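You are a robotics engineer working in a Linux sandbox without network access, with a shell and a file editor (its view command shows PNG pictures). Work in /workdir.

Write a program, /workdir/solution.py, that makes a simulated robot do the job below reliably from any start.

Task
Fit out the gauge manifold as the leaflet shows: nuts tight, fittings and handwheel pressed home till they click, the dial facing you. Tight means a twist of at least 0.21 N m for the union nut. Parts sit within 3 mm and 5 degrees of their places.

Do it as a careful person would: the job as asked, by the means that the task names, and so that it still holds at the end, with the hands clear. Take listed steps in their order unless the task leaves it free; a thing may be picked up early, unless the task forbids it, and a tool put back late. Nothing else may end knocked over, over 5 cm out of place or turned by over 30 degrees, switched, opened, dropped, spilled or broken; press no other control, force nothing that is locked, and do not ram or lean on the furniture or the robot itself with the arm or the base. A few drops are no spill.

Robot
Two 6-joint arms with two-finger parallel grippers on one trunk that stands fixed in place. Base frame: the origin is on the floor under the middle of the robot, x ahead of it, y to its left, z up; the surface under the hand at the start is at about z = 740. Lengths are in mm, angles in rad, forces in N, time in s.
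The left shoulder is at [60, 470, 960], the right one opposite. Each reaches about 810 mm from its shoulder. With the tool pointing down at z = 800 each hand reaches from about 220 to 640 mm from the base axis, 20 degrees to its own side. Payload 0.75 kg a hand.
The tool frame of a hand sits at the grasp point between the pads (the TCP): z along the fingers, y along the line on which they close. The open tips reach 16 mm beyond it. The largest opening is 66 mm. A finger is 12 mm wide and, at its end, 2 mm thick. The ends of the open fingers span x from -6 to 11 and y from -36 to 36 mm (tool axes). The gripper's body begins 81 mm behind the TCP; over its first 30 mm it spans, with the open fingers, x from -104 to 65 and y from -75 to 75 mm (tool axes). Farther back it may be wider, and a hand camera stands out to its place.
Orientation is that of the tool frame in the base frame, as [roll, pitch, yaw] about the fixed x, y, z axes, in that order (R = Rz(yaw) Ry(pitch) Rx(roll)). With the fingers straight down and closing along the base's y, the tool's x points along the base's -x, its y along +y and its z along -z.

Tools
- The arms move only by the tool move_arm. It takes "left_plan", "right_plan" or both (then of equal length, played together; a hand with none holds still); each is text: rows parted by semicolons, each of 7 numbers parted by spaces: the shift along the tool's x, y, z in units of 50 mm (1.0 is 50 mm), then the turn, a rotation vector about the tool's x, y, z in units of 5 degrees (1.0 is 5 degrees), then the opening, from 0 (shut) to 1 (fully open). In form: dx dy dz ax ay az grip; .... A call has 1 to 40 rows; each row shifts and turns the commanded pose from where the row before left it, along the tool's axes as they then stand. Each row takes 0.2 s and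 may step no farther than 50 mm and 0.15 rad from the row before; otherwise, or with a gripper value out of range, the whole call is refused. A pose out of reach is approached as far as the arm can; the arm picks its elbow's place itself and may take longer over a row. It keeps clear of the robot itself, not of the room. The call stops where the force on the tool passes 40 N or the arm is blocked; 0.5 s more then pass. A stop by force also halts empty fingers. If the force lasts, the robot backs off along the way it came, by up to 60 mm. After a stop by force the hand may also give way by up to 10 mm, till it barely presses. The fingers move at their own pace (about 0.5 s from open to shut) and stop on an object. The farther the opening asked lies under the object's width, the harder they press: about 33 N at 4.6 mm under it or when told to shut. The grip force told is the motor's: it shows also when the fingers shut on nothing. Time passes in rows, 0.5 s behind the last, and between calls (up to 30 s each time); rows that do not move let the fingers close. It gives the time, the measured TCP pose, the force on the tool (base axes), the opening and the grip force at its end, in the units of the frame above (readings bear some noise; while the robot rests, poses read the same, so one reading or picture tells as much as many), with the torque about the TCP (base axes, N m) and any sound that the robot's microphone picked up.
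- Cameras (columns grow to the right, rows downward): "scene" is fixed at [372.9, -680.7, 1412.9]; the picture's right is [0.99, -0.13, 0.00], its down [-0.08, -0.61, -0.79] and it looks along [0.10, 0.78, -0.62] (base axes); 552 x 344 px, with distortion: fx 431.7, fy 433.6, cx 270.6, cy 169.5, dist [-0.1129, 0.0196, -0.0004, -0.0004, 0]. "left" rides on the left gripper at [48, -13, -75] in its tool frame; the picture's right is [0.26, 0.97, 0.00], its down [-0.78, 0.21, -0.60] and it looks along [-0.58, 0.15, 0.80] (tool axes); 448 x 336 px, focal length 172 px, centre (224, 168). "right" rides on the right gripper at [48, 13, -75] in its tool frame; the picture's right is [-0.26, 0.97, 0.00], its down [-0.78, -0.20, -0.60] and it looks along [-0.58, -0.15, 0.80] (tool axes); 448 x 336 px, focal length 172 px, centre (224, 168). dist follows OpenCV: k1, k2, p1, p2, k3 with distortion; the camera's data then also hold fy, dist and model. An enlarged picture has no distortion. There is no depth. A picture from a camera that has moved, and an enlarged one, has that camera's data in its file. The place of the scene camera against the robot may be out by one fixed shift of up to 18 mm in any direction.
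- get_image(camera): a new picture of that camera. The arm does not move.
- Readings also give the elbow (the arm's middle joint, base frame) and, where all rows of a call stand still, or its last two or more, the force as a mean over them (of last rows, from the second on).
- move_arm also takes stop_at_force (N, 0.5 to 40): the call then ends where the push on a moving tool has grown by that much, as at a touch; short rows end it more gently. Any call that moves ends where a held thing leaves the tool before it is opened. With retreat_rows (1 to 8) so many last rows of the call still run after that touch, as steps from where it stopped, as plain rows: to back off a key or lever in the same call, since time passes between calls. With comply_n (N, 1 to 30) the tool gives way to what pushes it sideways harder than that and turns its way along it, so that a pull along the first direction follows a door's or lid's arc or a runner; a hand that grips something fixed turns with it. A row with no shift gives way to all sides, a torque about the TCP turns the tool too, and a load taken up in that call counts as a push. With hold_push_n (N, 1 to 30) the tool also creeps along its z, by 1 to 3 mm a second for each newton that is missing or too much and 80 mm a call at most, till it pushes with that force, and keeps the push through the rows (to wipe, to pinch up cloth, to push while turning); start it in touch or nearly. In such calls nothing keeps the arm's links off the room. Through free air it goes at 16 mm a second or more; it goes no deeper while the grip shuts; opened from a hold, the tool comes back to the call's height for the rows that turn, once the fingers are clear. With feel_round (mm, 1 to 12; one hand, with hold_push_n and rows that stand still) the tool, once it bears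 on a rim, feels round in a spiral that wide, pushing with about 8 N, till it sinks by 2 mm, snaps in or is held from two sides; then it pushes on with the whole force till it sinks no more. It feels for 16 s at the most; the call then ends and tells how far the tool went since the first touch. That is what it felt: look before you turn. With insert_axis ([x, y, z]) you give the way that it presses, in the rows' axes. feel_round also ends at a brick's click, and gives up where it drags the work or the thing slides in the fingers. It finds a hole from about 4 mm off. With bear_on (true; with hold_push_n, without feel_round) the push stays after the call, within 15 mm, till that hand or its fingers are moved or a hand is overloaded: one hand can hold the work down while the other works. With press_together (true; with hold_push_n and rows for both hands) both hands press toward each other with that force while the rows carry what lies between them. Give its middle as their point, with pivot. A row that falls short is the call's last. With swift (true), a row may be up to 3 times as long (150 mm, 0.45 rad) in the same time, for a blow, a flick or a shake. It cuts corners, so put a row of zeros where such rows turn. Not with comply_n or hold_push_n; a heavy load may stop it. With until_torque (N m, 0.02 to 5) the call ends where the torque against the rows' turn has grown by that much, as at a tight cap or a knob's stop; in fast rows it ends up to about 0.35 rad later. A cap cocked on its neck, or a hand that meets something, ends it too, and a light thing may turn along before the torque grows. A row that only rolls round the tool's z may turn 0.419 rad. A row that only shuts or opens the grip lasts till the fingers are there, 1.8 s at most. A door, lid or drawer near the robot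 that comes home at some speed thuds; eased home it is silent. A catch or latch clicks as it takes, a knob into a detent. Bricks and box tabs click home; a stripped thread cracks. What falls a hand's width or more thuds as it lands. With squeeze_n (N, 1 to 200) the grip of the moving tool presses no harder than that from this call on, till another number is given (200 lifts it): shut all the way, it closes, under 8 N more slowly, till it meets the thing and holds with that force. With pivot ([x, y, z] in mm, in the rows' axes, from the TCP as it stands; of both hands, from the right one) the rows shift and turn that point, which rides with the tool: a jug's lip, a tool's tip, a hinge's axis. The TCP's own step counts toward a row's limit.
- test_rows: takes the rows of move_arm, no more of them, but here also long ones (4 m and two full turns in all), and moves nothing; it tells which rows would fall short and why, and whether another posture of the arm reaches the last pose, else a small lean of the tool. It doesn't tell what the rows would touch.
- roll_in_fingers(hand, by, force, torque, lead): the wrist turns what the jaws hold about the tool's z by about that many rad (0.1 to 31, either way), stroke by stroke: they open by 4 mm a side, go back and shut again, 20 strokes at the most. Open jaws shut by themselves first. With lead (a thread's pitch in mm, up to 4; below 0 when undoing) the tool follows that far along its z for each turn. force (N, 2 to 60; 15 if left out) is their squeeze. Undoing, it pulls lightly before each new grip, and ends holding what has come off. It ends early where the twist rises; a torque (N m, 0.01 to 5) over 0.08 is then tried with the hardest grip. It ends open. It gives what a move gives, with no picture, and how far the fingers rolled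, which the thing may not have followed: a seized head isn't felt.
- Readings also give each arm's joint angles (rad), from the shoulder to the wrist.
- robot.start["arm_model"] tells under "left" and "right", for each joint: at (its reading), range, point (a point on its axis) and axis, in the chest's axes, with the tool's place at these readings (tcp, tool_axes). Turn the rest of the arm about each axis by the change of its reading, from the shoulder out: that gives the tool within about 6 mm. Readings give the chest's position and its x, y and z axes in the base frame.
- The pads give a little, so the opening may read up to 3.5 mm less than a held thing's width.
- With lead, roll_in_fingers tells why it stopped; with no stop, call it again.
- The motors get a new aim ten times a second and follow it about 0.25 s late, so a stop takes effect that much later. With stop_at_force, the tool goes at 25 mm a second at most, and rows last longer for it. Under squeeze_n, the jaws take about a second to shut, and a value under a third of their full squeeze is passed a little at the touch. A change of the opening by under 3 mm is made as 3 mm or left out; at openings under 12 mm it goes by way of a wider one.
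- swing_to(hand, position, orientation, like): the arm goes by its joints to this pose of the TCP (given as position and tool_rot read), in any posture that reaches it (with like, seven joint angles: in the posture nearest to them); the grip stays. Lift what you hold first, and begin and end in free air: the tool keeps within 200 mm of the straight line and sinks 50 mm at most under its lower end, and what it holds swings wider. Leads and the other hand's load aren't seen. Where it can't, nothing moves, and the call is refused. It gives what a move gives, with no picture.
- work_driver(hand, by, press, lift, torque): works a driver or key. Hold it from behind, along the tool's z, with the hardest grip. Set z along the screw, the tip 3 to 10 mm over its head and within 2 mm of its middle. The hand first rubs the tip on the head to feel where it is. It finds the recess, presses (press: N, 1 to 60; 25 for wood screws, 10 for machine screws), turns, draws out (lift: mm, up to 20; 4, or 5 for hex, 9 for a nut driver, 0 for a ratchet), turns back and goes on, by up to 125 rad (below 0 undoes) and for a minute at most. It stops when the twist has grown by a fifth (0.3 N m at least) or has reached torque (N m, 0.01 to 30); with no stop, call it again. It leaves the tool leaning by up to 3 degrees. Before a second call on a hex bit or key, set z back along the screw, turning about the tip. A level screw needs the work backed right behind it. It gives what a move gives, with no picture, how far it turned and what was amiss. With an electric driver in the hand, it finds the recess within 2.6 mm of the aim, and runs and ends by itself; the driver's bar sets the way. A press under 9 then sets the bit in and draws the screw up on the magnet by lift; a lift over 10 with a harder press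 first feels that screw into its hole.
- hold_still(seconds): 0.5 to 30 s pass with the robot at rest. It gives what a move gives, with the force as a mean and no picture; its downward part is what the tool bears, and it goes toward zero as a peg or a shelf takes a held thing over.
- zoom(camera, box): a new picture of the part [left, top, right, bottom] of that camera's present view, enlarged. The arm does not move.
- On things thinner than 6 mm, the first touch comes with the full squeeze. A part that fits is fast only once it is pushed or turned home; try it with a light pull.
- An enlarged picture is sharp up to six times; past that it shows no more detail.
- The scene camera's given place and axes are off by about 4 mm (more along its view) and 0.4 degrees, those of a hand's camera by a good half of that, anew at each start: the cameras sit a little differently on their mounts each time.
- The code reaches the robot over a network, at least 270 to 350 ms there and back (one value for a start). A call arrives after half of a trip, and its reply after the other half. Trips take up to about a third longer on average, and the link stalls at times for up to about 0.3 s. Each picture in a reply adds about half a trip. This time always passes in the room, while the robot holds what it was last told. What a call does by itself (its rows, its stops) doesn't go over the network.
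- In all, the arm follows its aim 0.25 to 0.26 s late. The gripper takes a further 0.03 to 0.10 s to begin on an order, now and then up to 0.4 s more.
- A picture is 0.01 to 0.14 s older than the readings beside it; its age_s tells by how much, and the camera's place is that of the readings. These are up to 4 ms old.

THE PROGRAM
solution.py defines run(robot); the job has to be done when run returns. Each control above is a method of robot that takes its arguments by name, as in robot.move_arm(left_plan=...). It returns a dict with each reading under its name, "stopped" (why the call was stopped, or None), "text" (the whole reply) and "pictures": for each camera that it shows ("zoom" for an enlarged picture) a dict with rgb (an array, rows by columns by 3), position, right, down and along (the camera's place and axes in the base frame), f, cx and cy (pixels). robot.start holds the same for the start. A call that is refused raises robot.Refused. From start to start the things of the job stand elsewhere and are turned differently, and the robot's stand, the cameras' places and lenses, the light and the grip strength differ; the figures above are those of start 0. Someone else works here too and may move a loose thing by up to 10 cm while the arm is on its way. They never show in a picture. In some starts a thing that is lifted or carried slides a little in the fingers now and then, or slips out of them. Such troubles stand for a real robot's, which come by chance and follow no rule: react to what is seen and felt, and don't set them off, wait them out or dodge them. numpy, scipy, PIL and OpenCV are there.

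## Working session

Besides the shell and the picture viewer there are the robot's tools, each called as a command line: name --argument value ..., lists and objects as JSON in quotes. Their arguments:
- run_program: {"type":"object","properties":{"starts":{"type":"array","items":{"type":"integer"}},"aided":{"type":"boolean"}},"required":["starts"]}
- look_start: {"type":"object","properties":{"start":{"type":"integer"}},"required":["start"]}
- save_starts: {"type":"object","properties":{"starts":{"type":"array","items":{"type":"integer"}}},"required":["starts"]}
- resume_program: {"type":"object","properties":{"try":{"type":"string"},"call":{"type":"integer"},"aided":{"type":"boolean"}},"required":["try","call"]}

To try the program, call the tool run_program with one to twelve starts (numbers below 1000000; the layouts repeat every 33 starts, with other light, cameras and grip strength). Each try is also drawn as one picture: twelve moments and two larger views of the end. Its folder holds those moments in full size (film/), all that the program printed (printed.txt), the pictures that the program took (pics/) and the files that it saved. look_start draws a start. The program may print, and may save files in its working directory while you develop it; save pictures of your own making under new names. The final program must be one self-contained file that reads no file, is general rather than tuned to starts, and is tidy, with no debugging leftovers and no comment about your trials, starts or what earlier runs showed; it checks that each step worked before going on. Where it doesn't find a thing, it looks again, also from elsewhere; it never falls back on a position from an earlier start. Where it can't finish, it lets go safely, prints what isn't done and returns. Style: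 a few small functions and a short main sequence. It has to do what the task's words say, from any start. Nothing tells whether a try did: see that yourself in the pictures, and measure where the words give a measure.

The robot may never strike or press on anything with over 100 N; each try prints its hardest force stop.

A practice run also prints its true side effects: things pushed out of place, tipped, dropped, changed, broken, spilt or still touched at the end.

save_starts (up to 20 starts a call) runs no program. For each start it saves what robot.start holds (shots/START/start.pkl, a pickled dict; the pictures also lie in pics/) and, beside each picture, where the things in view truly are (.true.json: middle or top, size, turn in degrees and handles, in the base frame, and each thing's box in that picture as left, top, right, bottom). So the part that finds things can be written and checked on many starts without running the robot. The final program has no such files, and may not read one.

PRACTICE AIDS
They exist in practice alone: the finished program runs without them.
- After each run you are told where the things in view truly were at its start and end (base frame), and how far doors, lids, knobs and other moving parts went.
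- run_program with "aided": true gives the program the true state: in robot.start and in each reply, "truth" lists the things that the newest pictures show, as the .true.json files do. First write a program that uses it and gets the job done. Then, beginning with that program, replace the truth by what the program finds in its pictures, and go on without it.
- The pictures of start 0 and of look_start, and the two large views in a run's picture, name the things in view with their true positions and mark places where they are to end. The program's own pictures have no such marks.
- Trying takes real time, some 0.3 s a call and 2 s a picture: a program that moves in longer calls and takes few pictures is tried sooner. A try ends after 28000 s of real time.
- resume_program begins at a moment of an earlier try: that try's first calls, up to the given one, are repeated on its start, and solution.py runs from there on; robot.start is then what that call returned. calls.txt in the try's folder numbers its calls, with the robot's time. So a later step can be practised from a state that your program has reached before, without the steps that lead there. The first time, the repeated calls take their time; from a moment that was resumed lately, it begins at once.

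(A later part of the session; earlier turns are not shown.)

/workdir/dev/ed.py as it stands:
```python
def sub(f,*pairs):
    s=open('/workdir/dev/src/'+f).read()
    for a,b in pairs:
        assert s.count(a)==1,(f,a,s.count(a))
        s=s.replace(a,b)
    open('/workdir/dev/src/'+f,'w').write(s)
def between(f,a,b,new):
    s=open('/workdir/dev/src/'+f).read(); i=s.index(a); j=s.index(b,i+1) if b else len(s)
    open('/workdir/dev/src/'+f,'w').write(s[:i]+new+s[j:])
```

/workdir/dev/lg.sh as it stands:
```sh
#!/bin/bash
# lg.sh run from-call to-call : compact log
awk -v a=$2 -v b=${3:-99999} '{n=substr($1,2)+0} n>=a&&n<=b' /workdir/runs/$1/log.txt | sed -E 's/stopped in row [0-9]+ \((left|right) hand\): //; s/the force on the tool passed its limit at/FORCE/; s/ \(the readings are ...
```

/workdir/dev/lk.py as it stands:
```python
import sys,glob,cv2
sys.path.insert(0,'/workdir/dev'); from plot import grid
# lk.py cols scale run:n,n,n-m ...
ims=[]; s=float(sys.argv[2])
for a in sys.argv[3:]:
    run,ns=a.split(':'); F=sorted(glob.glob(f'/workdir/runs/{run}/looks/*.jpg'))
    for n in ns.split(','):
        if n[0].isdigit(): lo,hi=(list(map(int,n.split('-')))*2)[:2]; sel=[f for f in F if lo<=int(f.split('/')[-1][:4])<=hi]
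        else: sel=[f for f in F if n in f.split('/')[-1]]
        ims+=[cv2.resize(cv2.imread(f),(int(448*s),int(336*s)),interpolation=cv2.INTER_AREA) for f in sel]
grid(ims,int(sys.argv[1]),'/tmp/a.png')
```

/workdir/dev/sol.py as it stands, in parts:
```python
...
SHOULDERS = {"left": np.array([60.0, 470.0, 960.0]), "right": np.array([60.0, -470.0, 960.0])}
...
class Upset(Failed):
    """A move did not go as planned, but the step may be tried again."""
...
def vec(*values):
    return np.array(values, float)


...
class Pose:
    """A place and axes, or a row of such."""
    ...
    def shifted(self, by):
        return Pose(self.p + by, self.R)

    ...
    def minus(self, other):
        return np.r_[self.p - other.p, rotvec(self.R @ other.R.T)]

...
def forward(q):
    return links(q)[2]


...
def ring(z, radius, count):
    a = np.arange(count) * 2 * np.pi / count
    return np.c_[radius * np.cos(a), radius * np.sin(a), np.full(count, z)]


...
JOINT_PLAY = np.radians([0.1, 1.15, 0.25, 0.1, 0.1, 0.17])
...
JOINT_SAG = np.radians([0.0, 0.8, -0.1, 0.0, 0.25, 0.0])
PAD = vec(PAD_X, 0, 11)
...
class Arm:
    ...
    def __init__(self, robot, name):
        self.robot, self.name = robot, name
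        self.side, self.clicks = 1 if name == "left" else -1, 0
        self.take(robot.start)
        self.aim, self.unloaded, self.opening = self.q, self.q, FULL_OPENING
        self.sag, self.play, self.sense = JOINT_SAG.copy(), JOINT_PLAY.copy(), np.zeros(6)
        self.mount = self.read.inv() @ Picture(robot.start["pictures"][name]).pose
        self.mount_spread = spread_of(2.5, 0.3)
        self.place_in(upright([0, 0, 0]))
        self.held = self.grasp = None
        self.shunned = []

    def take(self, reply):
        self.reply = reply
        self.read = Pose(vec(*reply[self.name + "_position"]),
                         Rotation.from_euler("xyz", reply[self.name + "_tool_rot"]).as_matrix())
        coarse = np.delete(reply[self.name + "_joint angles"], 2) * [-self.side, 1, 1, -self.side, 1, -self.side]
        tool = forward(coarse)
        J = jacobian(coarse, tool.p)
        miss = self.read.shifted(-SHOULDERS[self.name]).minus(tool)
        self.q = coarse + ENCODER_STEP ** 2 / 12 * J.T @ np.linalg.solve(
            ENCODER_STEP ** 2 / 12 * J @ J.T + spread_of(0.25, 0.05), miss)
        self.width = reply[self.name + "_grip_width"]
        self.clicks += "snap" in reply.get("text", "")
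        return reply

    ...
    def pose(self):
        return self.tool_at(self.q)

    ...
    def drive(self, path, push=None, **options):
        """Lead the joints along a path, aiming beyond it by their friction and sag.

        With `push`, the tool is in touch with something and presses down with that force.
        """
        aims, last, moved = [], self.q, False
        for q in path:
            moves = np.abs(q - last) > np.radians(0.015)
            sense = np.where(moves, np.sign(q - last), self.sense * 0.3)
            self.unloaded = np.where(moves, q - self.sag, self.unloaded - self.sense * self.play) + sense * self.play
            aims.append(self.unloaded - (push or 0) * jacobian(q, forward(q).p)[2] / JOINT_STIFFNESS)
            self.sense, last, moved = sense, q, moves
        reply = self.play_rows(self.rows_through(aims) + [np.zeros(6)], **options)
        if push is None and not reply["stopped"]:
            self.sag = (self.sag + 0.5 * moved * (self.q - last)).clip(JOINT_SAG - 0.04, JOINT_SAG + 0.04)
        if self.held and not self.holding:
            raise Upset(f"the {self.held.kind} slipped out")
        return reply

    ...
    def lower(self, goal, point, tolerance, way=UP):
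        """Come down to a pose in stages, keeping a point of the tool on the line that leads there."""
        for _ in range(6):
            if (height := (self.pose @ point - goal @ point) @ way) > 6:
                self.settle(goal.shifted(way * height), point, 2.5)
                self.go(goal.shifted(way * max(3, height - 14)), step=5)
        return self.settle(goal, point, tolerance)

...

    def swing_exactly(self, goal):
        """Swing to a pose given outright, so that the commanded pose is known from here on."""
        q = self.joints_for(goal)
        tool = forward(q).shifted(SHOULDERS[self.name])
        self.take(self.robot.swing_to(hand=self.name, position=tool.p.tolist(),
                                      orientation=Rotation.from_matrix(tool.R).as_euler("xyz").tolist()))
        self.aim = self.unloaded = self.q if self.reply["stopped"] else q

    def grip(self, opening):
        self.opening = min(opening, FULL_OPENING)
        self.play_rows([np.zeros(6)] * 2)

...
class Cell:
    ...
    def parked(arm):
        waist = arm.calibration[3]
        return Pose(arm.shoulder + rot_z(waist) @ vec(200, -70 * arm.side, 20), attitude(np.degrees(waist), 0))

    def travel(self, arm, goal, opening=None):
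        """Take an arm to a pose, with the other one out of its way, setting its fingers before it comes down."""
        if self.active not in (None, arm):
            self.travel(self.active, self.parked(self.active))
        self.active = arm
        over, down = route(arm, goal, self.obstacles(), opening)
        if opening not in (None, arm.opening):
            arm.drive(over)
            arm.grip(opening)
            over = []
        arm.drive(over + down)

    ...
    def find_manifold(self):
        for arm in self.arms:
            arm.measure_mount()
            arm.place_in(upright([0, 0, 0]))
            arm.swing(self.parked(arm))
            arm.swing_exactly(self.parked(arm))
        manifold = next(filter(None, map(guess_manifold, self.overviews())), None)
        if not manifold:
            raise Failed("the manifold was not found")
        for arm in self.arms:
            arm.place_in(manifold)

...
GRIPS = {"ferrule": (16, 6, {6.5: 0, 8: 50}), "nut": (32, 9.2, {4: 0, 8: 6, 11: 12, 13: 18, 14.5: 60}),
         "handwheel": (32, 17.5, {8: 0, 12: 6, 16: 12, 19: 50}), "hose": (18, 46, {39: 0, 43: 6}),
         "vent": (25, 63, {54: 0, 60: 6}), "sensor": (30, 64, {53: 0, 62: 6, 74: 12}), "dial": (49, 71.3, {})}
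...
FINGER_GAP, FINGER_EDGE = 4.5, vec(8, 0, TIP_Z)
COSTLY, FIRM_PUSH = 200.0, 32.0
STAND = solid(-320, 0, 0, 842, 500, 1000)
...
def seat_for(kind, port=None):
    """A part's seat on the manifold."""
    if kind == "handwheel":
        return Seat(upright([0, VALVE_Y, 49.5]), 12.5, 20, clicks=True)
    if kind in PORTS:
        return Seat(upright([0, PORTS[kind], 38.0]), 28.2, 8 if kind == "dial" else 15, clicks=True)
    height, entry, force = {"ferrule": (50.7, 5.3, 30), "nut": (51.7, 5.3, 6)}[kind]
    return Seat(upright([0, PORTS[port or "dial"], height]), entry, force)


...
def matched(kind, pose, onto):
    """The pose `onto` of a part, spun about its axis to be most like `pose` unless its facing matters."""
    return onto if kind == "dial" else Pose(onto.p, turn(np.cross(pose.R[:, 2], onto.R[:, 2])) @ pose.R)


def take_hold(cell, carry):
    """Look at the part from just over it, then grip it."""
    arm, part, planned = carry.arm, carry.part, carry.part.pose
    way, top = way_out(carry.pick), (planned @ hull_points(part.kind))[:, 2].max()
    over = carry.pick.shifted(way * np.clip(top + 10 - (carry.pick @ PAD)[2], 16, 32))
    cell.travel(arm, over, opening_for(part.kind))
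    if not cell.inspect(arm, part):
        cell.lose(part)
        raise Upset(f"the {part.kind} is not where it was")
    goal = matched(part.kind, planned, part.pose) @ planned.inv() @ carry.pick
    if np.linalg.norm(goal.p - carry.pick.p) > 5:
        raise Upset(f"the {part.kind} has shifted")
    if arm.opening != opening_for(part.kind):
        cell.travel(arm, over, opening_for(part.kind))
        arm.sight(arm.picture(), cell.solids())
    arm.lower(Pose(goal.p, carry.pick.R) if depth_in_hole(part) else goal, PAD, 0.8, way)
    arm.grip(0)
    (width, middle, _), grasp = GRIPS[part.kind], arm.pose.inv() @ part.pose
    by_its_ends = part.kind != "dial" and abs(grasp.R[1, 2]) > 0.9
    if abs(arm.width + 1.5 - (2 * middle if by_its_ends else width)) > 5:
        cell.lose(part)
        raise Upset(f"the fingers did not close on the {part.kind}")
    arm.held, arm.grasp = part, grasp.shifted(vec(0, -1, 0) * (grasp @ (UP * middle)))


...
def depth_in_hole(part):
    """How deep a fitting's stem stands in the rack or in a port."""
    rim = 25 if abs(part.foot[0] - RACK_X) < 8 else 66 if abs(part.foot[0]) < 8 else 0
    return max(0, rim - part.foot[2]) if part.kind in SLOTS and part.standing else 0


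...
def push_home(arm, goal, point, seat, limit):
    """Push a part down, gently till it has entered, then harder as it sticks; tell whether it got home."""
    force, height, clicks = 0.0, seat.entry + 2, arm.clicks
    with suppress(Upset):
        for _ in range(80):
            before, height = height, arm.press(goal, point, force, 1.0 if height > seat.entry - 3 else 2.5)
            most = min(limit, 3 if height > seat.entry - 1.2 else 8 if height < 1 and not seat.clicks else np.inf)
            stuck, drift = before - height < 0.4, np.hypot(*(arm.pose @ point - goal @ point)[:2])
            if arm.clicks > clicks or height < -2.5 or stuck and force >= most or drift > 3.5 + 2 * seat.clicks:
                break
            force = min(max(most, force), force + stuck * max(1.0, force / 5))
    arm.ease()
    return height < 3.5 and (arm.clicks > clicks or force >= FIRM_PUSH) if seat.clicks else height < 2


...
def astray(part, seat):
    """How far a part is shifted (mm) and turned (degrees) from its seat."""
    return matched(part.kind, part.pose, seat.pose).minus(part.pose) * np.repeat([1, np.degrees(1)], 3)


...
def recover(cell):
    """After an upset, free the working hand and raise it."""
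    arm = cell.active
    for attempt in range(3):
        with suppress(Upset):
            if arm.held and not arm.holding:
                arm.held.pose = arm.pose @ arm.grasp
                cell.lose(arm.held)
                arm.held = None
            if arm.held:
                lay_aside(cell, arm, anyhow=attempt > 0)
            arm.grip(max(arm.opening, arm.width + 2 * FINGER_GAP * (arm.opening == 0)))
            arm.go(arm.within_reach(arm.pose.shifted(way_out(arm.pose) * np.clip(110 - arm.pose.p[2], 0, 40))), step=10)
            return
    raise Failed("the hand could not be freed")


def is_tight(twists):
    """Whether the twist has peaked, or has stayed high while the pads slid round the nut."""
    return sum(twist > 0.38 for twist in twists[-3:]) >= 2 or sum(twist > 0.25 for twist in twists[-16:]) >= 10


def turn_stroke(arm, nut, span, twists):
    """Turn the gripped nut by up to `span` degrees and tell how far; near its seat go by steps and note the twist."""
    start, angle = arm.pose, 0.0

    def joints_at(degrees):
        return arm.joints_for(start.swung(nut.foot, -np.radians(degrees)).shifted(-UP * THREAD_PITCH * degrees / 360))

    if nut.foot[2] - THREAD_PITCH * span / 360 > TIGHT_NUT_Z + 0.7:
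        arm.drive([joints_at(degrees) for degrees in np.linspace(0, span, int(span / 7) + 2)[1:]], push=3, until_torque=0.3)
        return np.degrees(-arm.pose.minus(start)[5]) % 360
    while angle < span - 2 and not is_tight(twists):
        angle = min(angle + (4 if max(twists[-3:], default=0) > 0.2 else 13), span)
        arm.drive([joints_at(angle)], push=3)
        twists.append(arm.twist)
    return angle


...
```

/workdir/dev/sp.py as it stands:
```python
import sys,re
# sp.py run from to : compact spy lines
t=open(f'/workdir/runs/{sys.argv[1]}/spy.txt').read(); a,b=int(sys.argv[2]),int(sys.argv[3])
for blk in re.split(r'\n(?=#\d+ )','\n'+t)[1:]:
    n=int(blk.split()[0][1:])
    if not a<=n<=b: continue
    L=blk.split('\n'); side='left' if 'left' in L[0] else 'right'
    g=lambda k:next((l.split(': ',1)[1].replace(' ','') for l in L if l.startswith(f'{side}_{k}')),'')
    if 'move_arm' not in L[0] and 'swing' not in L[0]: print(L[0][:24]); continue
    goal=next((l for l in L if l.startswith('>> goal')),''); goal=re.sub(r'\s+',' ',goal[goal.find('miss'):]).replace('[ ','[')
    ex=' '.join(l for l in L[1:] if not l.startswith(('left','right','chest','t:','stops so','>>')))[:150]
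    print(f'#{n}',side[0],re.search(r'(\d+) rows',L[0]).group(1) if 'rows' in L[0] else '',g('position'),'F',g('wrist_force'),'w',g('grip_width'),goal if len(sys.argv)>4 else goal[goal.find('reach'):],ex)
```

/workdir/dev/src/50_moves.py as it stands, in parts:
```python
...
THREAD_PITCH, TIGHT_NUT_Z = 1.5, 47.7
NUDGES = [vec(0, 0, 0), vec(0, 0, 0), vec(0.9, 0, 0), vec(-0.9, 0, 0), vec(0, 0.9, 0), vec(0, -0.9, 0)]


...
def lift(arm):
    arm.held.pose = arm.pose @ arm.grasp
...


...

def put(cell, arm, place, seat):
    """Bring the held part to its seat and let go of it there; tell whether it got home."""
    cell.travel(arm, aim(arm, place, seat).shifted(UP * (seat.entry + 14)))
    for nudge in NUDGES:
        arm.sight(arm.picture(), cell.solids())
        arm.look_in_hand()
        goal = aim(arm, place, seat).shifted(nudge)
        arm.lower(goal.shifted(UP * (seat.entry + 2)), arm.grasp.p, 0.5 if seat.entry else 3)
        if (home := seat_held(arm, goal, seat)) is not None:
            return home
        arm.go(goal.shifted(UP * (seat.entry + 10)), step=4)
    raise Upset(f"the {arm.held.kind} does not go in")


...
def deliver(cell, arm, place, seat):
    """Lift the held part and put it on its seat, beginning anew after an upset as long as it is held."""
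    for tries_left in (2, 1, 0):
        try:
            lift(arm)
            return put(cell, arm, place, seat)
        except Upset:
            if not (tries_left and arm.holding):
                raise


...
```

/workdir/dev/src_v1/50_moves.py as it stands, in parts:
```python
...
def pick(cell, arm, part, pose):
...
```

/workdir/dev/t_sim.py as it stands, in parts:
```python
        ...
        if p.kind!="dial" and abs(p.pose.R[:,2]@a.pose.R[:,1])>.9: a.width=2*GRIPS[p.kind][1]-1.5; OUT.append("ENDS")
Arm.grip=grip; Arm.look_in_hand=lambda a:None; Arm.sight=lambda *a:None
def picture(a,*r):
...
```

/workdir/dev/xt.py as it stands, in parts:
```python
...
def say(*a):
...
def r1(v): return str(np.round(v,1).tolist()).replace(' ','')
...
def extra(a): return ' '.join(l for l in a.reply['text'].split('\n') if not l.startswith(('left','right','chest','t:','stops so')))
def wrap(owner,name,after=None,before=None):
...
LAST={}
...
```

```bash
cd /workdir/dev; cat > /tmp/e3.py <<'EOF'
from ed import *
sub('30_arm.py',
('''        self.side, self.clicks = 1 if name == "left" else -1, 0
''','''        self.side, self.clicks, self.jolted = 1 if name == "left" else -1, 0, True
'''),
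('''        self.clicks += "snap" in reply.get("text", "")
''','''        self.force = vec(*reply[self.name + "_wrist_force"])
        self.clicks += "snap" in reply.get("text", "")
        self.jolted |= bool(reply.get("stopped")) or np.linalg.norm(self.force) > 34
'''),
('self.sag, self.play, self.sense = JOINT_SAG.copy(), JOINT_PLAY.copy(), np.zeros(6)','self.sag, self.sense = JOINT_SAG, np.zeros(6)'),
('''self.unloaded - self.sense * self.play) + sense * self.play''','''self.unloaded - self.sense * JOINT_PLAY) + sense * JOINT_PLAY'''),
)
between('30_arm.py','    def swing_exactly(self, goal):','    def grip(self',
'''    def reset_aim(self):
        """Command the present pose outright: rows are relative, and a jolt may change the commanded pose unannounced."""
        self.sag, self.sense, self.jolted = JOINT_SAG, np.zeros(6), False
        aim = self.q - self.sag
        tool = forward(aim).shifted(SHOULDERS[self.name])
        with suppress(self.robot.Refused):
            self.take(self.robot.swing_to(hand=self.name, position=tool.p.tolist(),
                                          orientation=Rotation.from_matrix(tool.R).as_euler("xyz").tolist(),
                                          like=list(self.reply[self.name + "_joint angles"])))
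            self.aim = self.unloaded = self.q if self.reply["stopped"] else aim

''')
sub('40_cell.py',
('''        self.active = arm
        over, down''','''        self.active = arm
        if arm.jolted:
            arm.reset_aim()
        over, down'''),
('''            arm.swing_exactly(self.parked(arm))
''',''))
sub('45_plan.py',('COSTLY, FIRM_PUSH = 200.0, 32.0','COSTLY, FIRM_PUSH = 200.0, 28.0'),
('"ferrule": (50.7, 5.3, 30)','"ferrule": (50.7, 5.3, 24)'))
sub('50_moves.py',
('''    arm.lower(Pose(goal.p, carry.pick.R) if depth_in_hole(part) else goal, PAD, 0.8, way)
''','''    miss = arm.lower(Pose(goal.p, carry.pick.R) if depth_in_hole(part) else goal, PAD, 0.8, way)
    if np.hypot(*miss[:2]) > 4 or miss[2] < -5:
        raise Upset(f"the fingers did not get round the {part.kind}")
'''),
('''            most = min(limit, 3 if height > seat.entry - 1.2 else 8 if height < 1 and not seat.clicks else np.inf)
''','''            gently = height > seat.entry - 1.2 or height < 1 and not seat.clicks
            most = min(limit, 3 if height > seat.entry - 0.4 else 8 if gently else limit)
'''),
('''    return matched(part.kind, part.pose, seat.pose).minus(part.pose) * np.repeat([1, np.degrees(1)], 3)
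''','''    off = matched(part.kind, part.pose, seat.pose).minus(part.pose)
    return np.r_[off[:2], min(off[2], 0), np.degrees(off[3:])]
'''),
('''    """How far a part is shifted (mm) and turned (degrees) from its seat."""''','''    """How far a part is shifted or raised (mm) and turned (degrees) from its seat."""'''),
('''    arm = cell.active
    for attempt in range(3):''','''    arm = cell.active
    arm.jolted = True
    for attempt in range(3):'''),
('''    return sum(twist > 0.38 for twist in twists[-3:]) >= 2 or''','''    return sum(twist > 0.38 for twist in twists[-10:]) >= 2 or'''),
('''    while angle < span - 2 and not is_tight(twists):''','''    while angle < span - 2 and arm.width > GRIPS["nut"][0] - 3.3 and not is_tight(twists):'''),
)
EOF
PYTHONPATH=. python3 /tmp/e3.py; grep -n "self.force\|\.force" src/*.py | grep -v seat; grep -n "swing_exactly\|\.play\b" *.py src/* | grep -v "^sol.py\|^e[0-9]" | head; cat mkx.py; cat xe.py | head -60
```

```text
src/30_arm.py:48:        self.force = vec(*reply[self.name + "_wrist_force"])
src/30_arm.py:50:        self.jolted |= bool(reply.get("stopped")) or np.linalg.norm(self.force) > 34
x_body.py:5:        a=Arm(robot,name); a.swing_exactly(Pose(vec(300,200*a.side,900),attitude(0,0)))
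import pickle,sys
K={}
for st in range(20):
    S=pickle.load(open(f'/workdir/shots/{st}/start.pkl','rb')); K[st]=list(map(float,[*S['left_position'],*S['right_position']]))
open('xk.py','w').write('KNOWN=%r\nPLAN={%s}\n'%(K,sys.argv[1]))
# experiments chosen by start
KNOWN={}
def which():
    p=vec(*SPY.start['left_position'],*SPY.start['right_position'])
    return min(KNOWN,key=lambda k:np.abs(p-KNOWN[k]).max())
def setup():
    c=Cell(SPY); c.find_manifold()
    for a in c.arms: c.calibrate(a)
    c.search(); return c
def put_rest(c,p,tilt):
    """dev: bring a part into a rest"""
    for _ in range(3):
        spot=free_spot(c,p)
        k=cheapest(plan_carry(c,p,Seat(resting(p.kind,tilt,h,spot))) for h in range(0,360,30 if tilt%180 else 360))
        try:
            carry_out(c,k)
        except Upset: recover(c)
        if c.lost:
            c.search(); p=c.parts[-1]
        say('REST',p.kind,tilt,'is %.0f'%tilt_of(p.pose.R))
        if abs(tilt_of(p.pose.R)-tilt)<15: return p
    return p
def fit_this(c,p,port):
    hide=[q for q in c.parts if q.kind==p.kind and q is not p and not q.fitted]
    sp=Cell.spare; Cell.spare=lambda s,k:[q for q in sp(s,k) if q not in hide]
    seat=seat_for(p.kind,port); persist(c,lambda:advance(c,p.kind,seat),'x'); Cell.spare=sp
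def near(c,kind): return min(c.spare(kind),key=lambda p:np.linalg.norm(p.foot-[-120,0,0]))
def exp_rests(c):
    p=put_rest(c,near(c,'handwheel'),90); p=put_rest(c,p,180); fit_this(c,p,None)
    p=put_rest(c,near(c,'ferrule'),90); fit_this(c,p,'vent')
    p=put_rest(c,near(c,'nut'),90); p=put_rest(c,p,180); fit_this(c,p,'vent')
def exp_cant(c,cant):
    global plan_canted
    pc=plan_canted
    plan_canted=lambda cell,part,seat,k,limit,solids: pc(cell,part,seat,k,limit+50,solids) if abs(k)==cant else None
    for kind,port in STEPS[:8]+STEPS[-1:]:
        seat=seat_for(kind,port); persist(c,lambda:advance(c,kind,seat),'x')
_run0=_run
def _run(robot):
    st=which(); f=PLAN.get(st)
    if not f: return _run0(robot)
    c=setup()
    try: f(c)
    except Failed as e: print('failed',e)
    withdraw(c)
```

```bash
cd /workdir/dev; PYTHONPATH=. python3 - <<'EOF'
from ed import *
sub('30_arm.py',('''        self.force = vec(*reply[self.name + "_wrist_force"])
''',''),('np.linalg.norm(self.force) > 34','np.linalg.norm(reply[self.name + "_wrist_force"]) > 34'))
EOF
python3 lk.py 3 0.8 035_start37:201,206,219,220,225; python3 sp.py 035_start37 199 216 | cut -c1-120; ./lg.sh 035_start35 820 985 | grep -v "hand "
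```

```text
#199 l 34 [508.3,31.1,776.0] F [-3.7,3.0,3.8] w 24.7 reach 563 
#200 get_image {'camera'
#201 zoom {'camera': 'le
#202 l 11 [456.3,75.6,903.7] F [0.7,-2.0,-5.2] w 24.7 reach 579 
#203 l 2 [455.9,75.5,906.8] F [-2.0,2.5,-6.5] w 66.0  
#204 l 3 [456.2,78.1,895.3] F [7.6,-8.0,4.3] w 66.0 reach 575 
#205 get_image {'camera'
#206 zoom {'camera': 'le
#207 l 11 [509.5,29.1,797.4] F [1.9,-1.5,4.5] w 66.0 reach 563 
#208 l 2 [508.7,29.0,794.7] F [-7.6,10.1,3.2] w 25.0  
#209 l 3 [508.5,29.5,783.9] F [3.2,-3.8,4.8] w 25.0 reach 562 
#210 get_image {'camera'
#211 l 2 [506.0,27.8,783.1] F [-8.8,12.5,0.9] w 25.0 reach 562 
#212 l 4 [505.0,26.8,768.2] F [-11.1,15.3,4.0] w 25.0 reach 564 
#213 l 2 [505.1,26.1,765.8] F [-11.0,13.2,5.4] w 25.0 reach 564 
#214 l 2 [504.7,26.7,766.0] F [-8.7,11.0,0.2] w 25.2 reach 564 
#215 l 2 [509.3,31.7,768.3] F [-6.7,12.5,3.4] w 0.3  
#216 l 2 [509.4,31.9,768.4] F [3.2,-3.9,-0.1] w 10.1  
#822 push True 27.3@0/2.1 26.3@0/1.4 26.2@0/1.4 24.7@1/0.9 22.9@1/0.3 21.8@1/0.5 20.0@1/0.3 18.7@1/1.0 16.8@1/0.5 11.8@1 ... 1.1@3/1.3 1.1@4/1.4 1.0@5/1.3 1.0@6/1.4 1.0@7/1.5 1.0@9/0.9 0.9@10/0.9 0.9@12/0.5 -0.1@15/0.4!heard: snap
#826 look vent n88 s0.99 True at [-0.6,-12.0,36.9] moved [-0.6,0.0,-1.1] tilt 0.3 
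#826 carried True
#826 STEP 10 dial None real 1564s
#826 CARRY dial [-193.5,30.5,10.0] tilt 90 right cost 83 cant 0 tool 58/44 reach 466/539 to [0.0,120.0,38.0]
#831 look dial n144 s0.89 True at [-193.1,31.2,11.0] moved [0.3,0.7,1.0] tilt 90.0 yaw -41.5
#856 push False 29.2@0/0.5 28.2@0/0.4 27.7@0/0.2 27.4@0/0.3 27.2@1/0.2 27.2@2/0.5 27.2@3/0.5
#873 push False 30.3@0/0.8 30.3@1/0.9 30.4@2/0.9 30.3@3/0.9
#884 push False 30.5@0/1.0 30.6@1/0.9 30.5@2/0.8 30.6@3/0.6
#894 push False 30.7@0/0.9 30.4@1/1.2 30.3@2/1.1 30.5@3/1.1
#905 push False 31.4@0/1.3 30.9@1/1.6 30.6@1/1.7 30.7@2/1.9 30.7@3/1.5
#918 push False 30.7@0/1.4 30.6@1/1.8 30.5@2/1.2 30.8@3/1.4
#919 !! Upset the dial does not go in
#954 push False 27.6@0/0.8 26.3@0/1.1 25.1@0/1.4 25.2@0/1.0 24.8@1/1.2 19.8@1/1.4 14.8@1/2.1 11.2@1/2.2 8.4@1/1.8 5.0@1/ ... 0.3@1/2.1 0.3@1/2.0 0.1@2/1.8 0.2@3/2.1 -0.2@4/1.9 -0.1@4/2.0 -0.5@5/2.2 -0.4@6/1.8 -0.5@7/2.1 -0.5@8/2.0
#958 look dial n76 s0.79 True at [-0.1,120.0,37.9] moved [-0.1,-0.0,-0.1] tilt 0.9 yaw 0.2
#958 PRESS left tool 15 reach 535
#980 push True 1.3@0/2.0 1.4@0/1.5 1.3@1/1.6 1.2@2/1.3 1.1@3/1.1 1.0@4/0.7 1.0@5/1.0 0.9@6/1.1 0.8@7/0.9 0.8@9/0.4 0.9@10/0.3 -0.1@12/0.3!heard: snap
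#984 look dial n117 s0.85 True at [0.6,120.0,36.0] moved [0.7,-0.0,-2.0] tilt 0.2 yaw 0.3
#984 carried True
#984 STEP 11 sensor None real 1802s
#984 CARRY sensor [110.0,100.0,4.0] tilt 0 left cost 39 cant 0 tool 32/32 reach 554/528 to [0.0,54.0,38.0]
```

View /tmp/a.png

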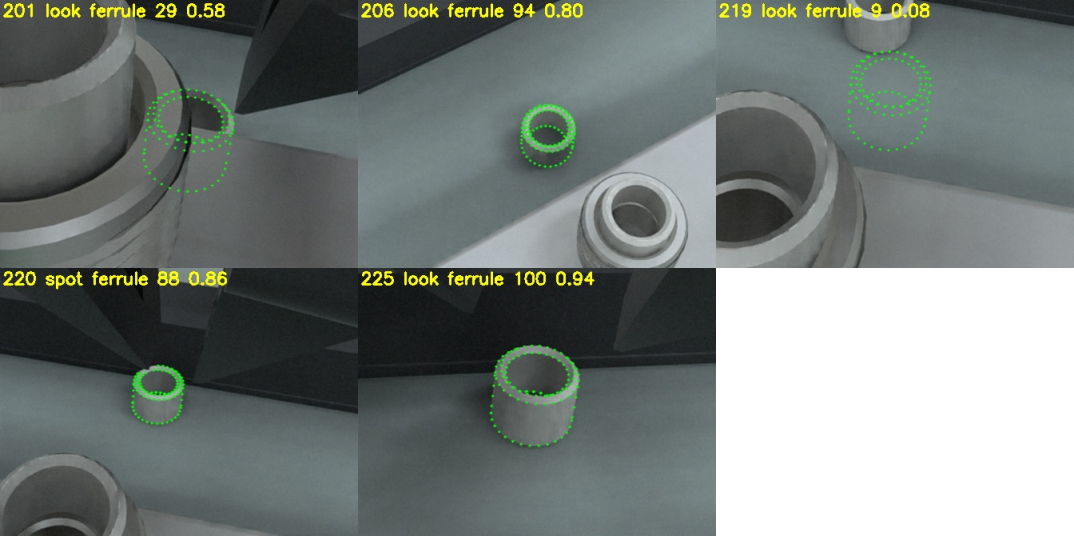

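```bash
cd /workdir/dev; ./lg.sh 035_start35 832 930 | grep  "hand \|settle"; grep -A0 "sight" ../runs/035_start35/spy.txt | awk 'NR>0' | tail -22 | head -12; python3 lk.py 4 0.7 035_start35:838-935 
```

```text
#839 hand dial n50 s0.72 moved(tool) [0.1,-0.1,-0.3] [-0.3,0.5,0.4] w 47.6
#842 hand dial n53 s0.75 moved(tool) [3.3,-0.0,2.9] [0.1,2.8,-0.3] w 47.6
#859 hand dial n49 s0.72 moved(tool) [0.5,-0.6,-3.2] [0.6,-1.3,-0.2] w 47.6
#876 hand dial n51 s0.75 moved(tool) [-0.1,-0.0,-0.0] [0.0,-0.2,-0.2] w 47.6
#887 hand dial n48 s0.71 moved(tool) [0.5,0.3,-0.1] [-0.4,0.4,0.0] w 47.6
#897 hand dial n46 s0.68 moved(tool) [-0.5,-0.2,-0.2] [0.2,-0.5,-0.1] w 47.6
#908 hand dial n48 s0.71 moved(tool) [-0.3,-0.0,-0.2] [0.1,-0.4,-0.2] w 47.6
#921 hand dial n52 s0.73 moved(tool) [-0.3,0.2,4.0] [-0.1,1.8,0.6] w 47.6
#924 hand dial n53 s0.75 moved(tool) [-0.4,0.1,0.1] [0.0,-0.2,-0.0] w 47.6
--
>> sight (35, np.float64(0.71), '[0.3,0.3,0.2]', '[0.1,-0.1,-0.0]')
--
>> sight (40, np.float64(0.85), '[-0.0,-0.0,0.1]', '[0.0,-0.0,-0.0]')
--
>> sight (40, np.float64(0.82), '[0.0,0.1,0.1]', '[0.0,-0.0,-0.0]')
--
>> sight (93, np.float64(0.9), '[0.1,-0.0,-0.1]', '[-0.0,0.0,0.0]')
--
>> sight (99, np.float64(0.82), '[0.2,-0.4,0.1]', '[-0.1,0.0,-0.0]')
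--
>> sight (41, np.float64(0.64), '[-0.1,0.4,0.2]', '[-0.0,0.0,-0.0]')
```

View /tmp/a.png

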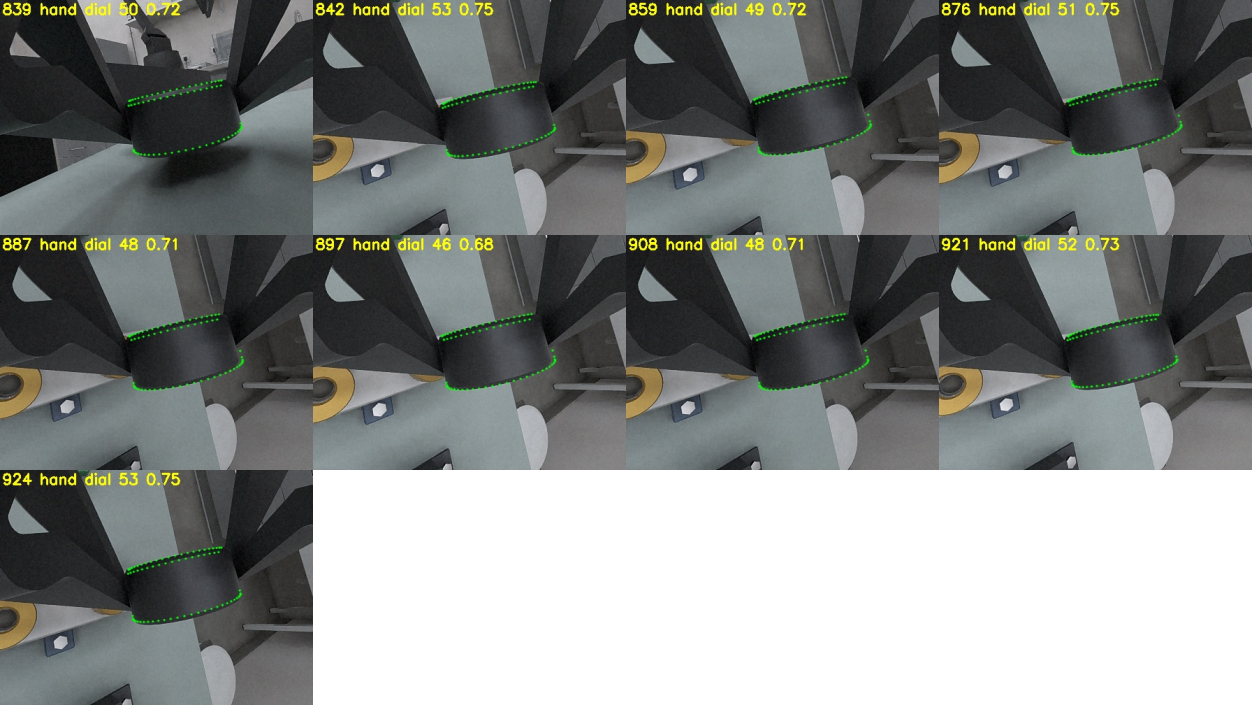

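```bash
cd /workdir/dev; PYTHONPATH=. python3 - <<'EOF'
from ed import *
sub('50_moves.py',
('''NUDGES = [vec(0, 0, 0), vec(0, 0, 0), vec(0.9, 0, 0), vec(-0.9, 0, 0), vec(0, 0.9, 0), vec(0, -0.9, 0)]
''',''),
('''def put(cell, arm, place, seat):
    """Bring the held part to its seat and let go of it there; tell whether it got home."""
''','''def put(cell, arm, place, seat, doubt):
    """Bring the held part to its seat, trying up to `doubt` mm around it, and let go; tell whether it got home."""
'''),
('for nudge in NUDGES:','for nudge in [0, 0, *ring(0, doubt, 6)[[0, 3, 1, 4, 2, 5]]]:'),
('''    for tries_left in (2, 1, 0):
        try:
            lift(arm)
            return put(cell, arm, place, seat)
        except Upset:
            if not (tries_left and arm.holding):
                raise
''','''    for attempt in (1, 2, 3):
        try:
            lift(arm)
            return put(cell, arm, place, seat, attempt * (0.9 if arm.held.kind == "ferrule" else 1.5))
        except Upset:
            if attempt == 3 or not arm.holding:
                raise
'''))
EOF
cat >> xt.py <<'EOF'
def after_reset(r,a): say('reset',a.name,'held' if a.held else '',r1(a.pose.p-LAST['before'].p),'w',a.width,extra(a)[:80])
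wrap(Arm,'reset_aim',after_reset,lambda a:LAST.update(before=a.pose))
EOF
cat > xr.py <<'EOF'
def always(c,a,*r):
    if int(abs(SPY.start['left_position'][0])*10)%3==0: a.jolted=True
wrap(Cell,'travel',None,always)
EOF
sed -i 's/^Arm.grip=grip;/Arm.reset_aim=lambda a:None; Arm.grip=grip;/' t_sim.py; python3 build.py; python3 t_sim.py 7 | cut -c1-200; python3 build.py xh.py xt.py xr.py
```

```text
7 ok [460 100] 16 8s dia[110, -40] l c-14 t28/28 r20.0/20.0 s563/384
```

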